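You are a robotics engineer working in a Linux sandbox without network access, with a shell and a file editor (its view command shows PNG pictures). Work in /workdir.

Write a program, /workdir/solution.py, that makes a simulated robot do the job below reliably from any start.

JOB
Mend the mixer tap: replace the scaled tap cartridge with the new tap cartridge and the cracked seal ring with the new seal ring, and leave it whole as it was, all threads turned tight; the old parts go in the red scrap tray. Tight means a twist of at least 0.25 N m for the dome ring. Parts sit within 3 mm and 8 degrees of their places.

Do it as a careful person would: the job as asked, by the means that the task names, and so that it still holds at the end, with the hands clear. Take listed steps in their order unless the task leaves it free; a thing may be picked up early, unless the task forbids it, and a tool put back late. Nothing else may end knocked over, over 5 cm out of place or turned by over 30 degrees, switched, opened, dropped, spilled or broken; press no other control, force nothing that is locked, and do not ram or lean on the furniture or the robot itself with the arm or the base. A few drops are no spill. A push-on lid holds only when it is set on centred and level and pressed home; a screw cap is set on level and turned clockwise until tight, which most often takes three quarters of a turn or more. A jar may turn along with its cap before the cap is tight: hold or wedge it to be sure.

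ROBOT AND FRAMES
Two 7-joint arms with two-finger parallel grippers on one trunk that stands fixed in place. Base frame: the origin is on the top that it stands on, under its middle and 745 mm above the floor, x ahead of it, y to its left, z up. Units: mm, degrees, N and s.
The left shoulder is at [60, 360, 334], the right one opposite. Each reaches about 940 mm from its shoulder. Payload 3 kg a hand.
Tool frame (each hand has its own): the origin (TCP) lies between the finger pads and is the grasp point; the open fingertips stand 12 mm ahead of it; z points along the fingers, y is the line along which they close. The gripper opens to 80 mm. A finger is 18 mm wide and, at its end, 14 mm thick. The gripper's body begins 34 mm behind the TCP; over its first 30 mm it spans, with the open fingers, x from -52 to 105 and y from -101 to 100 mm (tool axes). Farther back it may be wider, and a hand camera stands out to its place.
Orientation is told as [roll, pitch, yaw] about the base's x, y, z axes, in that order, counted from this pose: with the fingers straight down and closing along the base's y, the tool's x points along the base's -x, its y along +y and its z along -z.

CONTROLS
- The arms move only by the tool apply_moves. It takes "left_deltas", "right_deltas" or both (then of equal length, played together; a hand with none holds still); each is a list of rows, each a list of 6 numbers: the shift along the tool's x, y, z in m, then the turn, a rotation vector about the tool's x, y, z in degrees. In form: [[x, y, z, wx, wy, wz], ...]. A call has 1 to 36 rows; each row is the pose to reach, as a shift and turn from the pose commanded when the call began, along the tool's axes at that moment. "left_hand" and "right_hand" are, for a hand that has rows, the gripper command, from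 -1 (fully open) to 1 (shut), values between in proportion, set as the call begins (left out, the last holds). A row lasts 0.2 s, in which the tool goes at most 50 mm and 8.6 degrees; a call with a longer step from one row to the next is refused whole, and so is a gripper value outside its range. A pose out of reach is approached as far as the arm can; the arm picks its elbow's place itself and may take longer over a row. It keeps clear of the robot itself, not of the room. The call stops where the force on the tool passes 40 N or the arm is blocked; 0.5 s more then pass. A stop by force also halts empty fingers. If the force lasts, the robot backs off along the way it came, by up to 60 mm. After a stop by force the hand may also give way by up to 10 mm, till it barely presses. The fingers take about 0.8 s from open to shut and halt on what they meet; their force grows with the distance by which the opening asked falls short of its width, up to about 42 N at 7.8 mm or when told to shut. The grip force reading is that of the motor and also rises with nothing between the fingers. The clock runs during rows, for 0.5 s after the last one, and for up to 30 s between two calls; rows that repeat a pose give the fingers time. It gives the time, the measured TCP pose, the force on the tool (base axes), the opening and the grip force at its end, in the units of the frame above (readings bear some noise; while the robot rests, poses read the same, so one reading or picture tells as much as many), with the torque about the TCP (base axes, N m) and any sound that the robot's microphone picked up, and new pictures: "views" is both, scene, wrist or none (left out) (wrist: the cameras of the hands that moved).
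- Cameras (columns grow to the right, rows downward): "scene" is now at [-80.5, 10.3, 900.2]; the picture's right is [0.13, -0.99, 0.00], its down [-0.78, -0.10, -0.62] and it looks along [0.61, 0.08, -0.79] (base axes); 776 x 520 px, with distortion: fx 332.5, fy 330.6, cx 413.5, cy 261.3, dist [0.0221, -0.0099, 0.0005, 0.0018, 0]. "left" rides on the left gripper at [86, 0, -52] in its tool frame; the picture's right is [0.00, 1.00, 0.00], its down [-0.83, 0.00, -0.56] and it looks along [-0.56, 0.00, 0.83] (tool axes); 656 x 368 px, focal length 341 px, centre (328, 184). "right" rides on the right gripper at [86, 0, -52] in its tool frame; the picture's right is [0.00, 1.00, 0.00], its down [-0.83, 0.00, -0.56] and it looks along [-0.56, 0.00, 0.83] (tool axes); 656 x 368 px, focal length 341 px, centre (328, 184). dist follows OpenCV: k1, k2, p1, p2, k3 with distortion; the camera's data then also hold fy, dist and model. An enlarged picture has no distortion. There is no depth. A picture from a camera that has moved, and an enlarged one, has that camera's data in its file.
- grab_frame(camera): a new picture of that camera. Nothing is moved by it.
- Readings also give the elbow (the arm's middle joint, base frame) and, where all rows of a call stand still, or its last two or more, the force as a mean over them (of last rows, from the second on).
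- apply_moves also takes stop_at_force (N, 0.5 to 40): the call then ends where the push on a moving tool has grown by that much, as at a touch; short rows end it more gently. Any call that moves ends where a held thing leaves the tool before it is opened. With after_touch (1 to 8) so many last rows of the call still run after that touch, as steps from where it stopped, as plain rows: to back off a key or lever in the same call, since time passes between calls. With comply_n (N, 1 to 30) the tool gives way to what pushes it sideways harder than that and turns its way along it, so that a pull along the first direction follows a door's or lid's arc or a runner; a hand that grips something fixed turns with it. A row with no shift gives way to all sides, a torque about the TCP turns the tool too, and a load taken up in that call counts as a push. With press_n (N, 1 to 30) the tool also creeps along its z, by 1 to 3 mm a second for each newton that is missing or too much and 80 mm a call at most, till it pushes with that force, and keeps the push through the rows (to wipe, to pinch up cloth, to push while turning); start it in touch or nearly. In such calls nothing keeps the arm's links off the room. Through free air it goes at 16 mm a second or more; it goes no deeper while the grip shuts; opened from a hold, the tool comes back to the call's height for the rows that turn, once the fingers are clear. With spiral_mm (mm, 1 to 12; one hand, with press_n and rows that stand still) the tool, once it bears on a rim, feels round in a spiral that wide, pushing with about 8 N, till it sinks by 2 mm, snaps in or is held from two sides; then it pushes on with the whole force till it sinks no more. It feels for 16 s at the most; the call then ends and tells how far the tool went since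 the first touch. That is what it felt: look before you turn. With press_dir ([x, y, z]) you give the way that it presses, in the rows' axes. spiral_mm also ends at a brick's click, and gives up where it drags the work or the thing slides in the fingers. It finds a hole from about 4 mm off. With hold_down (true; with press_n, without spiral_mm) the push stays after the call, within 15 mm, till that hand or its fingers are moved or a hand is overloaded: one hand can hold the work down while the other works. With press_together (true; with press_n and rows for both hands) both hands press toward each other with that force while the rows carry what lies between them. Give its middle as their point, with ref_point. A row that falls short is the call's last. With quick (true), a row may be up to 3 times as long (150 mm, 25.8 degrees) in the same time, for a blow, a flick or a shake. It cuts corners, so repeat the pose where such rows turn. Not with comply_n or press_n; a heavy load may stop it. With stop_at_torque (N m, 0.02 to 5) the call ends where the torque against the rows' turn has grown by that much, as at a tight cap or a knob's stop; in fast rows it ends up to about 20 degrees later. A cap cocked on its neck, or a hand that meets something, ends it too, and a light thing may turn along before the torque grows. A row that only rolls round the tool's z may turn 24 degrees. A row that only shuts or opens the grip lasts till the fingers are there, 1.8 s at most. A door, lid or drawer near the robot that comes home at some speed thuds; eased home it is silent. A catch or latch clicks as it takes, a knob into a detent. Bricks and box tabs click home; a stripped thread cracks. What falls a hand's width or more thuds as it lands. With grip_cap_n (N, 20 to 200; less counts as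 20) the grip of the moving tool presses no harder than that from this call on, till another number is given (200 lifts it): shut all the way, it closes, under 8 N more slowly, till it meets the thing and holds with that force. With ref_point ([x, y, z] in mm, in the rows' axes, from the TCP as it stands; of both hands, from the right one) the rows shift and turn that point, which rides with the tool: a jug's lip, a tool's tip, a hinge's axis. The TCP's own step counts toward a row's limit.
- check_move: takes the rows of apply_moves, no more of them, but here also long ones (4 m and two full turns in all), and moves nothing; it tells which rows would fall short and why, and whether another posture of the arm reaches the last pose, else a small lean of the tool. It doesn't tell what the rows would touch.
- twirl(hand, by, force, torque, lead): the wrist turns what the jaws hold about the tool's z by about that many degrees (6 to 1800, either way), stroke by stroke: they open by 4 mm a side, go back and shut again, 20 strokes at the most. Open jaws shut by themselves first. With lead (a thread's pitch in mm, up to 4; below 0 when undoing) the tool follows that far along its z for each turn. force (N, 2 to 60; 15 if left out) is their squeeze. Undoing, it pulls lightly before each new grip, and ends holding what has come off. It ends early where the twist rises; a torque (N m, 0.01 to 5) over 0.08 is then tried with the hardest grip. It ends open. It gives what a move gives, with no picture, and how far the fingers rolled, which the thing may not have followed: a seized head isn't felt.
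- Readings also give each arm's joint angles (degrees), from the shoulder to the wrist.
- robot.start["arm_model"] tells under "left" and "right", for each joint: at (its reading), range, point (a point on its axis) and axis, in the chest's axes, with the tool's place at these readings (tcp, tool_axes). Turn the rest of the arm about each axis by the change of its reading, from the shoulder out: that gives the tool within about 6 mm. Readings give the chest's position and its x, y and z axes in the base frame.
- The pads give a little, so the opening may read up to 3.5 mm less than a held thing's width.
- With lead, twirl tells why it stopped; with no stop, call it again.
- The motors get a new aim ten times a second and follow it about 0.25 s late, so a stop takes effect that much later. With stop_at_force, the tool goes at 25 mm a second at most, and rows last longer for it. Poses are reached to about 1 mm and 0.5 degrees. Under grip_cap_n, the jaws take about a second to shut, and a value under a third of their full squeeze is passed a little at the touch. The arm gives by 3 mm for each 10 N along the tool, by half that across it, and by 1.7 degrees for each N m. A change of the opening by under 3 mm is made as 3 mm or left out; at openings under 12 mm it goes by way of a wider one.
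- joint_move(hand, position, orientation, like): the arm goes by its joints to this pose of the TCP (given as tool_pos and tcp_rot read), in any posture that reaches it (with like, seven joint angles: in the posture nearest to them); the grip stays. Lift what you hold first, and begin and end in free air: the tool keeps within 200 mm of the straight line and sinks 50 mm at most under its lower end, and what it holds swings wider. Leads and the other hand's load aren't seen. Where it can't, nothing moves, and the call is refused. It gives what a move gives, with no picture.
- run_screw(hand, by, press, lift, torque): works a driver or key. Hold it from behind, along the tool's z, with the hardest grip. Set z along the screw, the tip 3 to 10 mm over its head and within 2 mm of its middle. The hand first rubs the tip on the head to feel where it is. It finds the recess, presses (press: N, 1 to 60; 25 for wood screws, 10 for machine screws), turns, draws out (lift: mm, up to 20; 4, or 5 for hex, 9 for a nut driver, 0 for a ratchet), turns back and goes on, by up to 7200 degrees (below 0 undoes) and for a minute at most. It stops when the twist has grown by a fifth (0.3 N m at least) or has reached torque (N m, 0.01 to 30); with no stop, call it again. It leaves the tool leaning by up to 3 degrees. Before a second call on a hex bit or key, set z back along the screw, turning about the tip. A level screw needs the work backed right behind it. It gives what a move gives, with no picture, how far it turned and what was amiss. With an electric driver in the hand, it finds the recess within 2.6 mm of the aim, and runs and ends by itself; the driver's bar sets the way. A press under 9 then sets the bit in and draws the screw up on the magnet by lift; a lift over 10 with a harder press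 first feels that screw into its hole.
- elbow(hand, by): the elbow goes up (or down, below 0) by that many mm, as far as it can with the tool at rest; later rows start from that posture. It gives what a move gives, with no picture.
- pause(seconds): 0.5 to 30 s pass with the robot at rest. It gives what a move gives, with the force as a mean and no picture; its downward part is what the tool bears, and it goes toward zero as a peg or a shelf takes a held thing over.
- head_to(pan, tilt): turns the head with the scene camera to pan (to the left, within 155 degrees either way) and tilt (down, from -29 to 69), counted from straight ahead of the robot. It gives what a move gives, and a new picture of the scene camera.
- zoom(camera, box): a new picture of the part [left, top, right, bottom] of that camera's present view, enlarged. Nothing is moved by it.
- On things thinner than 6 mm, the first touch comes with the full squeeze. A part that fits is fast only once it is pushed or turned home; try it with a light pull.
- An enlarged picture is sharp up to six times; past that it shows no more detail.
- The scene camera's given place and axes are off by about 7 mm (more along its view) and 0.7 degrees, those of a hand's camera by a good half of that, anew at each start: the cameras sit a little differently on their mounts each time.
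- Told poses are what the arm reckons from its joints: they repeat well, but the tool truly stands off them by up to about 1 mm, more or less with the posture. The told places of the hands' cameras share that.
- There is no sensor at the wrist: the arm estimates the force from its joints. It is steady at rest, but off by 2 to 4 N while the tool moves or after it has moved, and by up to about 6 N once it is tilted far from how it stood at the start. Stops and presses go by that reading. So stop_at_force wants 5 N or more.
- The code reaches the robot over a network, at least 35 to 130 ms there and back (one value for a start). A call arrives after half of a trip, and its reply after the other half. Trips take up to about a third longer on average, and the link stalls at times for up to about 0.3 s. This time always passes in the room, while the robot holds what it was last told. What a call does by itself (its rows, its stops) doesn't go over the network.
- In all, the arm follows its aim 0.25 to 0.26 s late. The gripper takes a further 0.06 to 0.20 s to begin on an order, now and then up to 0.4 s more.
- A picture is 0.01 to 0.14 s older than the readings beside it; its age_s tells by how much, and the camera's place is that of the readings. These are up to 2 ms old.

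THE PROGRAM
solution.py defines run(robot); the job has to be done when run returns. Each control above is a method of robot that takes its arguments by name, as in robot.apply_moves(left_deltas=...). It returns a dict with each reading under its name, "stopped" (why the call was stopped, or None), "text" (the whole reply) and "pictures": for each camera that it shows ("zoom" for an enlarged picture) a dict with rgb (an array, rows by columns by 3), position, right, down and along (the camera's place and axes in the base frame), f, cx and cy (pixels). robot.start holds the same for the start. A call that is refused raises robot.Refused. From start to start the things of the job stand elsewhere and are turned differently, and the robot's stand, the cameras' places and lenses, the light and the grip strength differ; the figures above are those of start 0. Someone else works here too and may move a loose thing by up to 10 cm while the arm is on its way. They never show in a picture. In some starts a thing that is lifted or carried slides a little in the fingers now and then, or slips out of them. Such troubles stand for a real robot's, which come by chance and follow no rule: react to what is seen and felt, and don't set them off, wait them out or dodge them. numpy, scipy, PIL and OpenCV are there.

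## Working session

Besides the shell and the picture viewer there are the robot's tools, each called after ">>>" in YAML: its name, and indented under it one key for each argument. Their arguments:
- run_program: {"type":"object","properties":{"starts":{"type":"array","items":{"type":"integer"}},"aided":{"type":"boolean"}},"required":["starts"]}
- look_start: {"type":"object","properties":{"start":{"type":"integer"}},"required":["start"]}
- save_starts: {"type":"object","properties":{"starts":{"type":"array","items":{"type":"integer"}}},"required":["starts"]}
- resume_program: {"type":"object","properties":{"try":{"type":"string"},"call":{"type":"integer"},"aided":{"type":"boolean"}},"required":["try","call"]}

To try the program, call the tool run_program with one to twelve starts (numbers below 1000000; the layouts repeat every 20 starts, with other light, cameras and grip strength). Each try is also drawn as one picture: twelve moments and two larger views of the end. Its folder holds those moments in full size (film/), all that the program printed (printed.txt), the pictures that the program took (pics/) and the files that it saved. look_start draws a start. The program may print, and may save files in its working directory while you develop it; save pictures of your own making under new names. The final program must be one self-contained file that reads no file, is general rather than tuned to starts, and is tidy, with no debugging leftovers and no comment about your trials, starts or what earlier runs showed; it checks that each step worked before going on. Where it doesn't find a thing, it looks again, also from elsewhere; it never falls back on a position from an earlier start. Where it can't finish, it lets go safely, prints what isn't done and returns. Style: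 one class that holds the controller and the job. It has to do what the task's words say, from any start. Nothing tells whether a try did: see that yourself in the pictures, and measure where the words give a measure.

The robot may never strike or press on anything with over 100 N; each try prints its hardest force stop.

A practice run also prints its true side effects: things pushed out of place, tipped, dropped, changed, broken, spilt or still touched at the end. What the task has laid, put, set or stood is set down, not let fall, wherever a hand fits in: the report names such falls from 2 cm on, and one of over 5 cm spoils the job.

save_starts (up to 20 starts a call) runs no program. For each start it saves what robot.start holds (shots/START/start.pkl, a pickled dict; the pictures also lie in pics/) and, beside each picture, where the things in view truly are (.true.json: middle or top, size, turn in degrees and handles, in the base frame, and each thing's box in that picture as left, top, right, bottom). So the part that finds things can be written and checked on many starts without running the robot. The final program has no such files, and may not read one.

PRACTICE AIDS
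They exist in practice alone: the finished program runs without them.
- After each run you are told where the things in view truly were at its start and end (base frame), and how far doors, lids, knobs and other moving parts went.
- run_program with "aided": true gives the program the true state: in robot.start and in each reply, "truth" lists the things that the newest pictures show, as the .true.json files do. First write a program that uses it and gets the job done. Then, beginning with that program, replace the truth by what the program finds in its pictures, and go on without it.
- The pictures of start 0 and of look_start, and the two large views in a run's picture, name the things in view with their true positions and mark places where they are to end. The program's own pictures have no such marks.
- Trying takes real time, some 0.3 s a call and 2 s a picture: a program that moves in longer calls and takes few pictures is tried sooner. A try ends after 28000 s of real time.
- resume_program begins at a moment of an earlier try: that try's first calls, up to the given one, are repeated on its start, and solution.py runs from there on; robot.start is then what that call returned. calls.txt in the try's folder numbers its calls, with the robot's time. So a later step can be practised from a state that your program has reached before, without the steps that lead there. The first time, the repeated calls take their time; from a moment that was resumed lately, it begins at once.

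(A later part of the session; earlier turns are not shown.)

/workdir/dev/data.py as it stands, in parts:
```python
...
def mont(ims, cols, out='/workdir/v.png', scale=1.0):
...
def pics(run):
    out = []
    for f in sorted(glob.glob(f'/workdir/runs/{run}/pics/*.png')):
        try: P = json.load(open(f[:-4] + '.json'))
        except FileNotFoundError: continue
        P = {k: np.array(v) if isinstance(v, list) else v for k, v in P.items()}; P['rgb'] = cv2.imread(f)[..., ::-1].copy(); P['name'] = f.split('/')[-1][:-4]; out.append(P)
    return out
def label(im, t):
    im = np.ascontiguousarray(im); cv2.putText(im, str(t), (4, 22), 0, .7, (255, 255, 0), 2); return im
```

View /workdir/v.png

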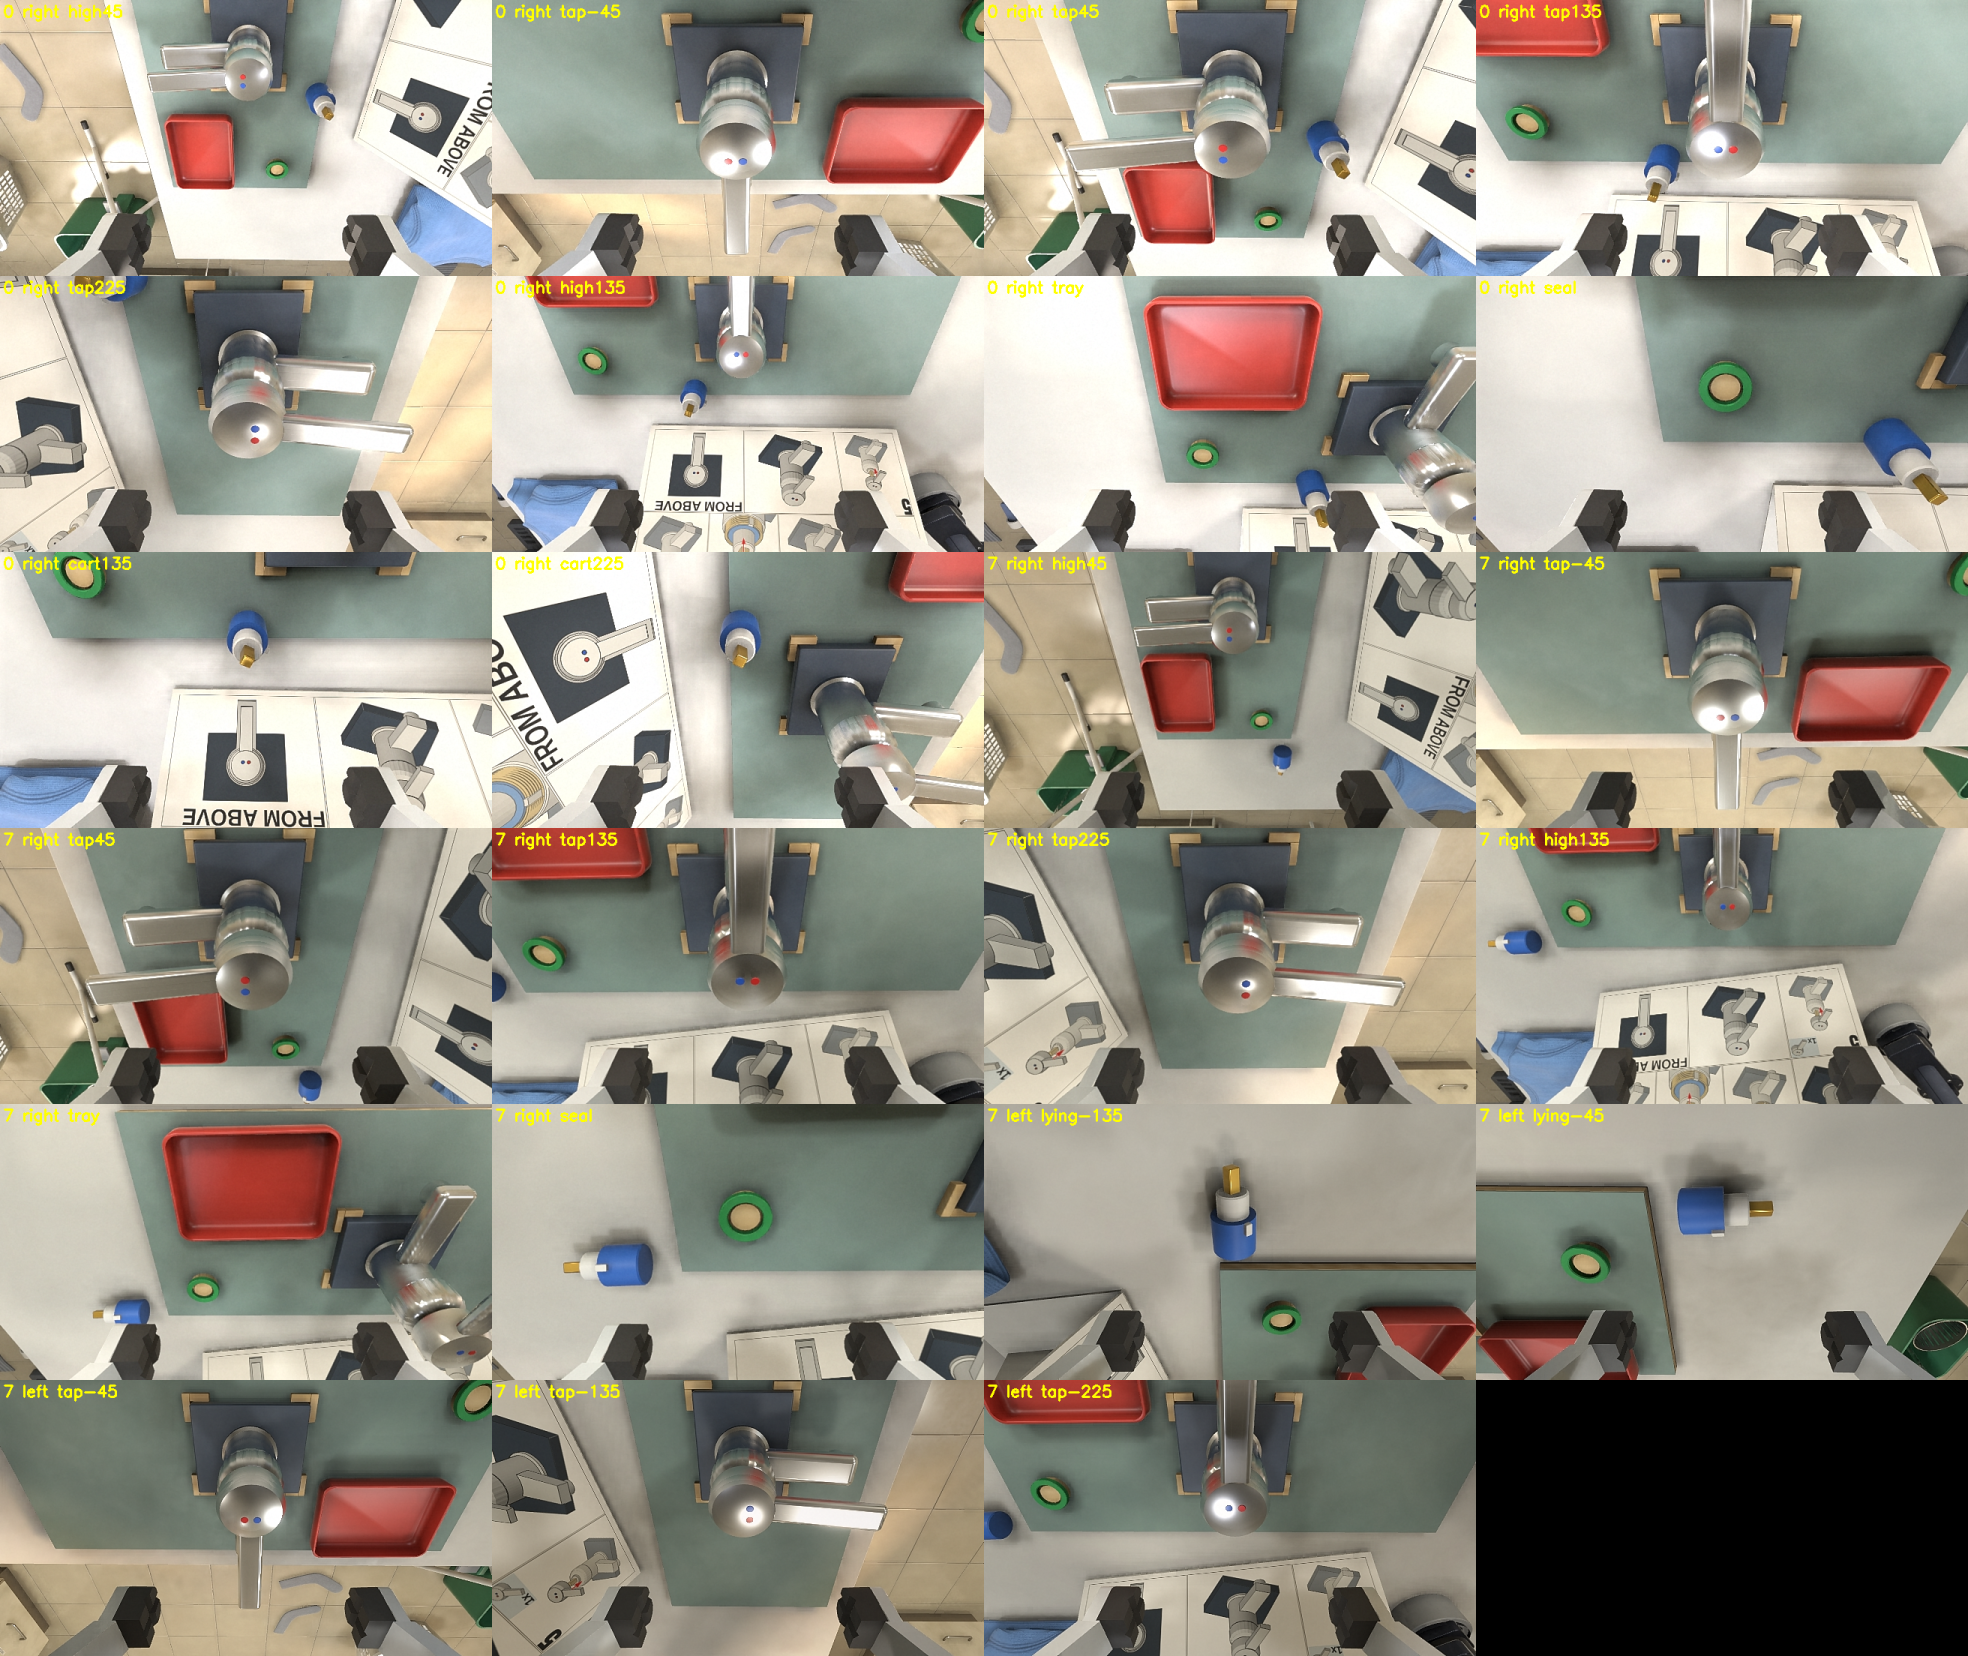

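View /workdir/v2.png

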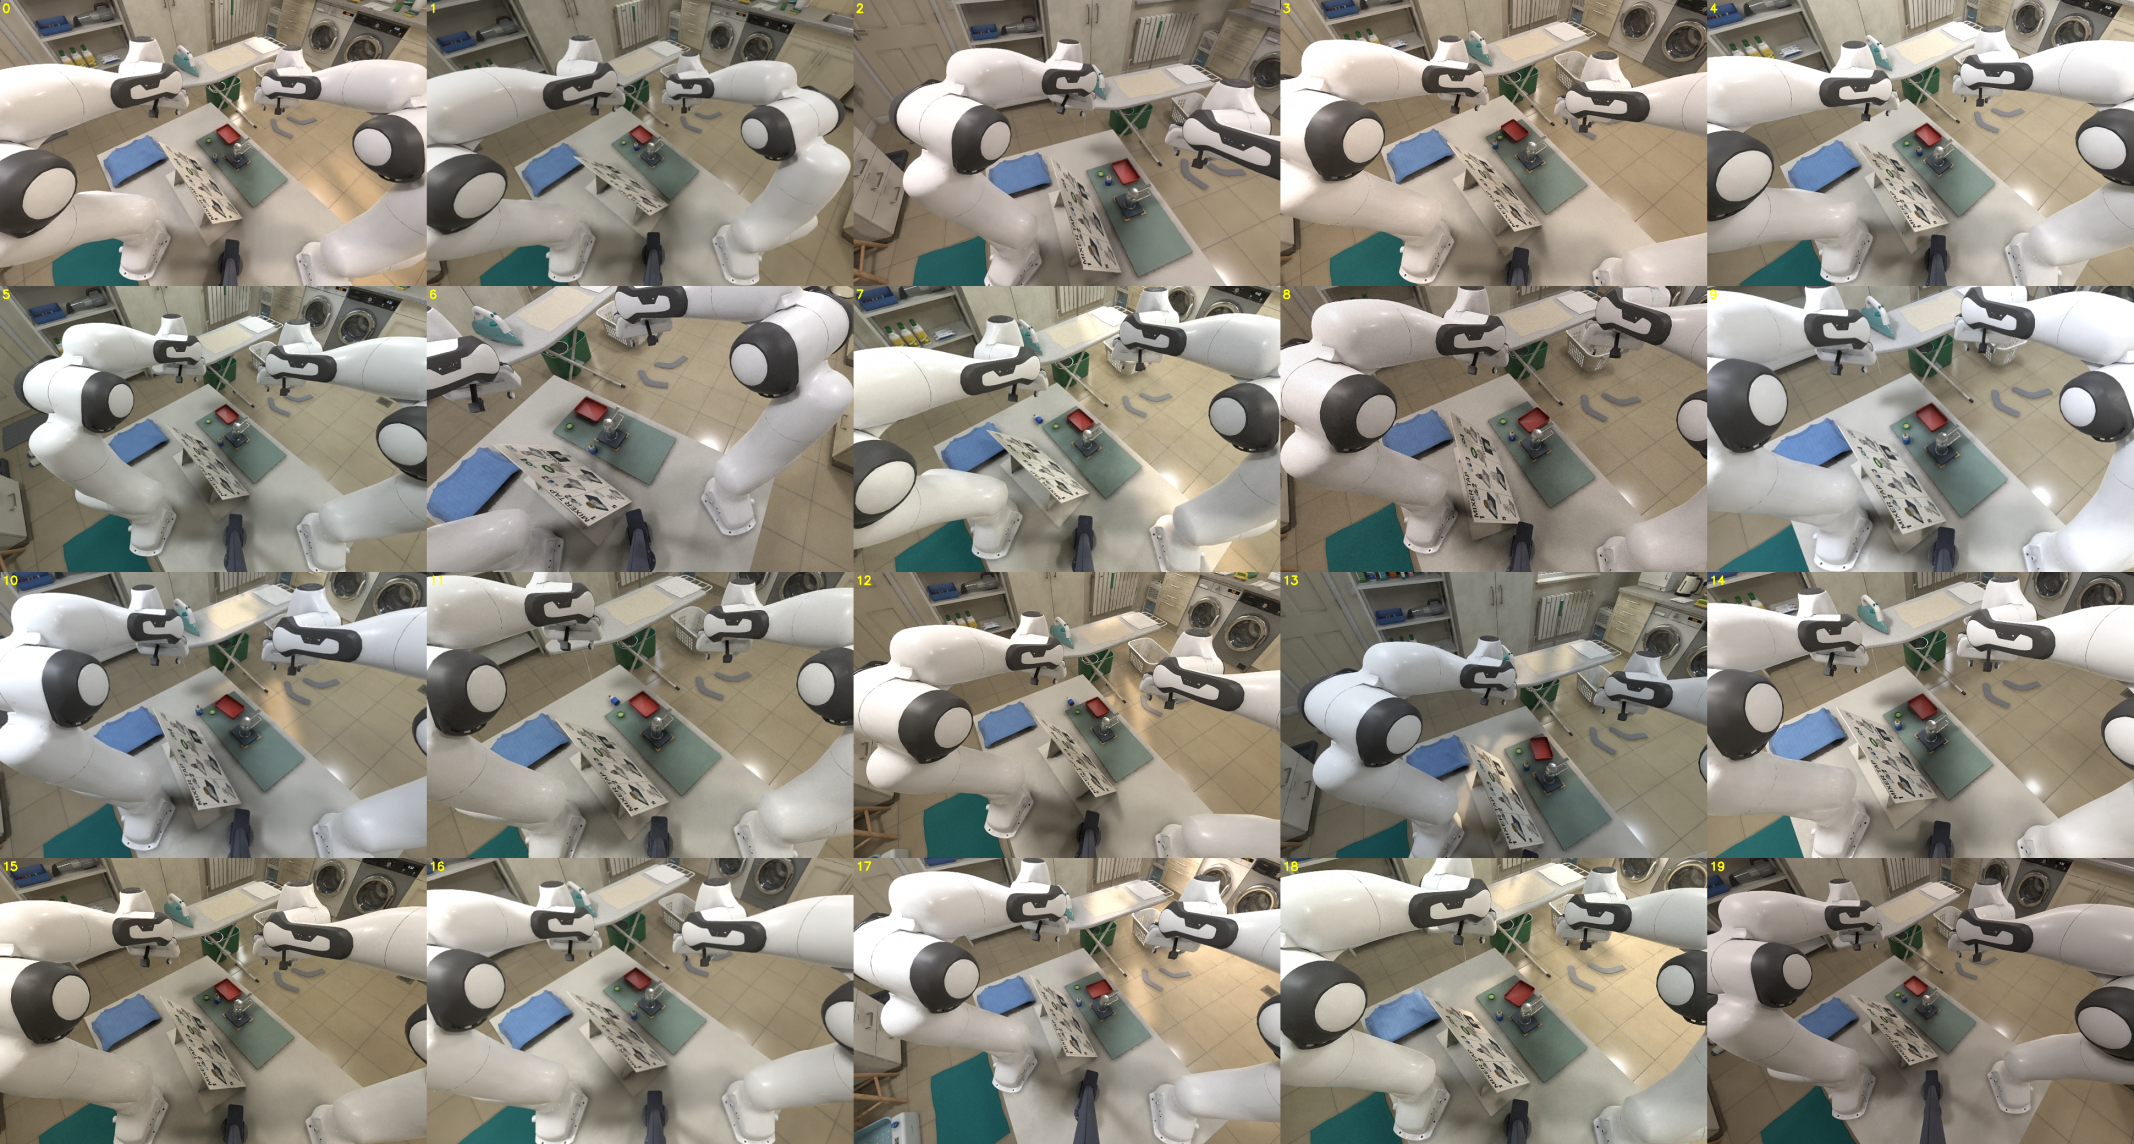

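```bash
cd /workdir; cat dev/geo.py dev/g5.py dev/g6.py; ls runs/020_start2/pics runs/017_start2/pics runs/015_start2/pics runs/009_start2/pics| grep png | tr '\n' ' '; grep -rl check_move dev runs/*/calls.txt | head
```

```text
"""Offline joint fit of shape parameters, poses and camera errors."""
def joint(model, g, names, sets, slack, mount_slack, reaches=(4,3,2,2,2,2), verbose=True):
    # sets: list of dict(pose, views)
    nf = np.flatnonzero(np.r_[slack, mount_slack]); K = len(names); n = len(nf); sl = np.r_[slack, mount_slack][nf]
    for S in sets: S['v'] = np.zeros(12); S['start'] = [v.pose.copy() for v in S['views']]
    for reach in reaches:
        M = model(g); Ms = [model({**g, k: g[k]+.05}) for k in names]
        allp = np.concatenate([s.points for s in M]); D = []
        for Mk in Ms:
            d = []
            for s, s2 in zip(M, Mk):
                sup = lambda c, N: (N @ c.T).max(1)
                rhs = np.stack([sup(s2.corners, s.first)-sup(s.corners, s.first), sup(s2.corners, s.second)-sup(s.corners, s.second), 0*s.points[:, 0]], 1)
                d.append(np.linalg.solve(np.stack([s.first, s.second, s.tangents], 1), rhs[..., None])[..., 0]/.05)
            D.append(np.concatenate(d))
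        from scipy.spatial import cKDTree
        tree = cKDTree(allp); J = []; r = []; c = []
        for i, S in enumerate(sets):
            for view, cam in zip(S['views'], S['start']):
                def px(v, P):
                    view.pose = cam @ nudged(np.eye(4), v[6:]); return project(view, moved(nudged(S['pose'], v[:6]), P))
                px(S['v'], np.zeros((1, 3)))
                P, N, T = outline(M, nudged(S['pose'], S['v'][:6]), view)
                if not len(P): continue
                p0 = px(S['v'], P); off, cl = edge_offsets(view, p0, N, T, reach); idx = tree.query(P)[1]
                j = np.zeros((len(P), K + n*len(sets)))
                for k in range(K): j[:, k] = ((px(S['v'], P + .01*D[k][idx]) - p0)*N).sum(1)/.01
                for k, f in enumerate(nf): j[:, K+n*i+k] = ((px(S['v'] + .01*np.eye(12)[f], P) - p0)*N).sum(1)/.01
                J.append(j); r.append(off); c.append(cl)
        J = np.concatenate(J); r = np.concatenate(r); c = np.concatenate(c)
        st = np.r_[np.full(K, 1.), np.tile(4/sl**2, len(sets))]; cur = np.r_[np.zeros(K), np.concatenate([S['v'][nf] for S in sets])]; x = 0*cur
        for sp in np.geomspace(reach, .25*reach, 6):
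            w = c/(1+((r-J@x)/sp)**2)**2; H = J.T*w@J + np.diag(st); x = np.linalg.solve(H, J.T*w@r - st*cur)
        for k, nm in enumerate(names): g[nm] += x[k]
        for i, S in enumerate(sets): S['v'][nf] += x[K+n*i:K+n*i+n]
        if verbose: print(reach, {k: round(float(g[k]), 2) for k in names}, round(np.mean(c*(abs(r-J@x) < 1)), 3))
    print('sd', dict(zip(names, np.sqrt(np.diag(np.linalg.inv(H)))[:K].round(2).tolist())))
    for S in sets:
        S['pose'] = nudged(S['pose'], S['v'][:6])
        for view, cam in zip(S['views'], S['start']): view.pose = cam @ nudged(np.eye(4), S['v'][6:])
__name__='x'; exec(open('g3.py').read())
C=pickle.load(open('cal.pkl','rb')); Z6=np.zeros(6); WHITE=(.5,.2,-.1); BRASS=(.4,.3,-.7)
def V(S,*tags): return [make_view(*S['views']['right',k]) for k in tags if ('right',k) in S['views']]
def lever(g):
    return [lathe([(g['r0'],0),(g['r1'],g['z1']),(g['r2'],g['z2'])],ANY),
            solid([(a*g['w'],y,z+t) for a in(-1,1) for y,z in((-19,g['h0']),(-g['l'],g['h1'])) for t in(0,-g['t'])],ANY),
            lathe([(g['dr'],g['dz']),(g['dr'],g['dz']+.5)],RED,(-g['dx'],-g['dy']),16),lathe([(g['dr'],g['dz']),(g['dr'],g['dz']+.5)],BLUE,(g['dx'],-g['dy']),16)]
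g=dict(r0=22.5,r1=22.4,z1=14,r2=19.8,z2=23,w=8.7,h0=21.5,h1=31.5,l=86,t=6,dr=2.2,dx=4,dy=4,dz=24)
sets=[dict(pose=S['tap']@frame((0,0,115)),views=V(S,'tap-45','tap45','tap135','tap225','high45','high135')) for s,S in C.items() if s not in (7,11,12)]
joint(lever,g,[k for k in g if k!='z1'],sets,[1,1,0,0,0,1],Z6,(5,3,2,2),)
ims=[draw(v,[(lever(g),sets[1]['pose'])],k=2.5,crop=220) for v in sets[1]['views'][:4]]
def cart(g):
    return [lathe([(g['r'],0),(g['r'],g['h'])],BLUE),lathe([(g['nr'],g['h']),(g['nr'],g['nh']-1),(g['nr']-1,g['nh'])],WHITE),
            box((-g['s'],g['s']),(-g['s'],g['s']),(g['nh'],g['sh']),BRASS,1.5),box((-g['kw'],g['kw']),(-17,-g['kr']),(g['k0'],g['k1']),WHITE,1)]
g=dict(r=17.5,h=32,nr=11.5,nh=50,s=4.2,sh=68,kw=2.2,kr=20.5,k0=23,k1=32)
sets=[]
for s,S in C.items():
    if s in (7,11,12): continue
    t=S['T']['tap cartridge']; vs=V(S,'cart135','cart225','seal','tap135')
    for v in vs: v.screens=[(BASE[-3:],S['tap'])]
    p,sc=fit(cart(g),frame(at_height(t['centre'],12),t['yaw']),vs,[3,3,0,0,0,2]); sets.append(dict(pose=p,views=vs,t=t))
joint(cart,g,list(g),sets,[1,1,0,0,0,2],Z6,(3,2,2,2))
print([round(wrapped(bearing(S['pose'][:3,0])-S['t']['yaw']),1) for S in sets])
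ims+=[draw(sets[i]['views'][j],[(cart(g),sets[i]['pose'])],k=4,crop=220) for i,j in((1,0),(1,1),(7,1),(8,0))]
def seal(g): return [lathe([(g['r']-g['c'],0),(g['r'],g['c']),(g['r'],g['h']-g['c']),(g['r']-g['c'],g['h'])],GREEN),lathe([(g['sr'],-8),(g['sr'],0)],WOOD),lathe([(g['pr'],6),(g['pr'],6.1)],ANY)]
g=dict(r=18.5,c=.8,h=6,sr=16.5,pr=13.5)
sets=[]
for s,S in C.items():
    t=S['T']['seal ring']; vs=V(S,'cart135','cart225','seal','tray')
    p,sc=fit(seal(g),frame(at_height(t['centre'],20)),vs,[3,3,0,0,0,0]); sets.append(dict(pose=p,views=vs)); print(moved(np.linalg.inv(S['tap']),p[:3,3]).round(1),end=' ')
joint(seal,g,['r','h','sr','pr'],sets,[1,1,0,0,0,0],Z6,(3,2,2))
ims+=[draw(sets[i]['views'][j],[(seal(g),sets[i]['pose'])],k=4,crop=220) for i,j in((1,2),(3,2))]
def rounded(a,b,r,z): return [(sx*(a-r+r*np.cos(t)),sy*(b-r+r*np.sin(t)),z) for sx in(-1,1) for sy in(-1,1) for t in np.linspace(0,np.pi/2,5)]
def tray(g): return [solid(rounded(g['a'],g['b'],g['r'],g['h'])+rounded(g['a'],g['b'],g['r'],g['h']-3)+rounded(g['a0'],g['b0'],g['r'],0),RED,4)]
g=dict(a=70,b=50,r=10,h=25,a0=67,b0=47)
sets=[]
for s,S in C.items():
    t=S['T']['scrap tray']; vs=V(S,'high45','tap135','tray','tap-45')
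    for v in vs: v.screens=[(BASE[-3:],S['tap'])]
    p,sc=fit(tray(g),frame(at_height(t['centre'],12),t['yaw']),vs,[3,3,0,0,0,2]); sets.append(dict(pose=p,views=vs))
joint(tray,g,list(g),sets,[1,1,0,0,0,1],Z6,(3,2,2))
ims+=[draw(sets[i]['views'][j],[(tray(g),sets[i]['pose'])],k=1.6,crop=220) for i,j in((1,2),(3,0))]
mont(ims,4)
__name__='x'; exec(open('g3.py').read())
Z6=np.zeros(6); WHITE=(.5,.2,-.1); BRASS=(.4,.3,-.7)
P={r[:3]+'_'+p['name'][:3]:p for r in('009_start2','015_start2','017_start2','020_start2') for p in pics(r) if 'right' in p['name']}
tap=frame((431.4,21.6,0),45)
V=[make_view(P[k]) for k in ('009_004','009_006','009_017','009_021','009_076','009_081','009_084')]
tap,sc=fit(BASE,tap,V,[5,5,0,0,0,2],(20,12,8,5,3,2,2),[4,4,5,.5,.5,.5]); E=np.linalg.inv(V[0].told)@V[0].pose; print(sc,tap[:3,3],E[:3,3])
v=lambda k: make_view(P[k],E)
def T(k): return fit(BASE,tap,[v(k)],[2,2,0,0,0,1],(4,3,2,2))[0]
def dome(g): return [lathe([(23.5,0),(24.5,1.5),(24.5,12),(23.5,16),(21,20.5),(17,23.3),(14,24)],ANY),lathe([(13,24),(13,24.1)],ANY)]
def body(g): return [lathe([(g['r'],32),(g['r'],g['z0'])],ANY),lathe([(g['br'],g['z0']),(g['br'],96)],BRASS),solid([(a*g['w'],y,z+t) for a in(-1,1) for y,z in((-20,g['h0']),(-g['l'],g['h1'])) for t in(0,-g['t'])],ANY),lathe([(8,60),(8,72)],ANY,(0,-84))]
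g=dict(r=23.5,z0=85,br=21,w=11,h0=76,h1=84,l=97,t=14)
ims=[draw(v('009_021'),[(dome(g),T('009_021')@frame((0,0,86)))],k=3,crop=230)]
dp,sc=fit(dome(g),frame((406.5,-118.5,12)),[v('009_081')],[3,3,0,0,0,0]); print(dp[:3,3],sc)
ims+=[draw(v('009_081'),[(dome(g),dp)],k=3,crop=230),draw(v('020_198'),[(dome(g),T('020_198')@frame((0,0,86)))],k=3,crop=230),draw(v('020_200'),[(dome(g),T('020_200')@frame((0,0,86)))],k=3,crop=230)]
ims+=[draw(v(k),[(body(g),T(k))],k=2,crop=230) for k in('015_125','015_110','017_155','017_159') if k in P]
ims+=[cv2.resize(P['009_084']['rgb'][70:270,230:430],(460,460),interpolation=cv2.INTER_CUBIC),cv2.resize(P['015_110']['rgb'][30:190,200:360],(460,460),interpolation=cv2.INTER_CUBIC),cv2.resize(P['015_110']['rgb'][30:190,320:480],(460,460),interpolation=cv2.INTER_CUBIC),cv2.resize(P['015_110']['rgb'][130:330,456:656],(460,460),interpolation=cv2.INTER_CUBIC)]
mont(ims,4)
000_left.png 000_right.png 000_scene.png 004_right.png 006_right.png 017_right.png 021_right.png 076_right.png 081_right.png 084_right.png 097_right.png 100_right.png 103_right.png 110_right.png 113_right.png 119_right.png 122_right.png 125_right.png 135_right.png 137_right.png 139_right.png 142_right.png 131_right.png 137_right.png 139_right.png 141_right.png 143_right.png 146_right.png 150_right.png 155_right.png 157_right.png 159_right.png 198_right.png 200_right.png 202_right.png 205_right.png 206_right.png 209_right.png 211_right.png 212_right.png 213_right.png 214_right.png 216_right.png 217_right.png 218_right.png 219_right.png 220_right.png 221_right.png 222_right.png 223_right.png 224_right.png 228_right.png 
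```

```bash
cd /workdir/dev; cat > v3.py <<'E'
from data import *
ims=[]
for r in ('009_start2','015_start2','017_start2','020_start2'):
    for p in pics(r):
        if 'right' in p['name'] and p['name'][:3] not in('000','004','006','017','212','213','216','217','218','219','220','221','222','223'): ims.append(label(p['rgb'],r[:3]+' '+p['name'][:3]))
print(len(ims))
mont(ims,6,scale=0.55)
E
python3 v3.py
```

```text
36
```

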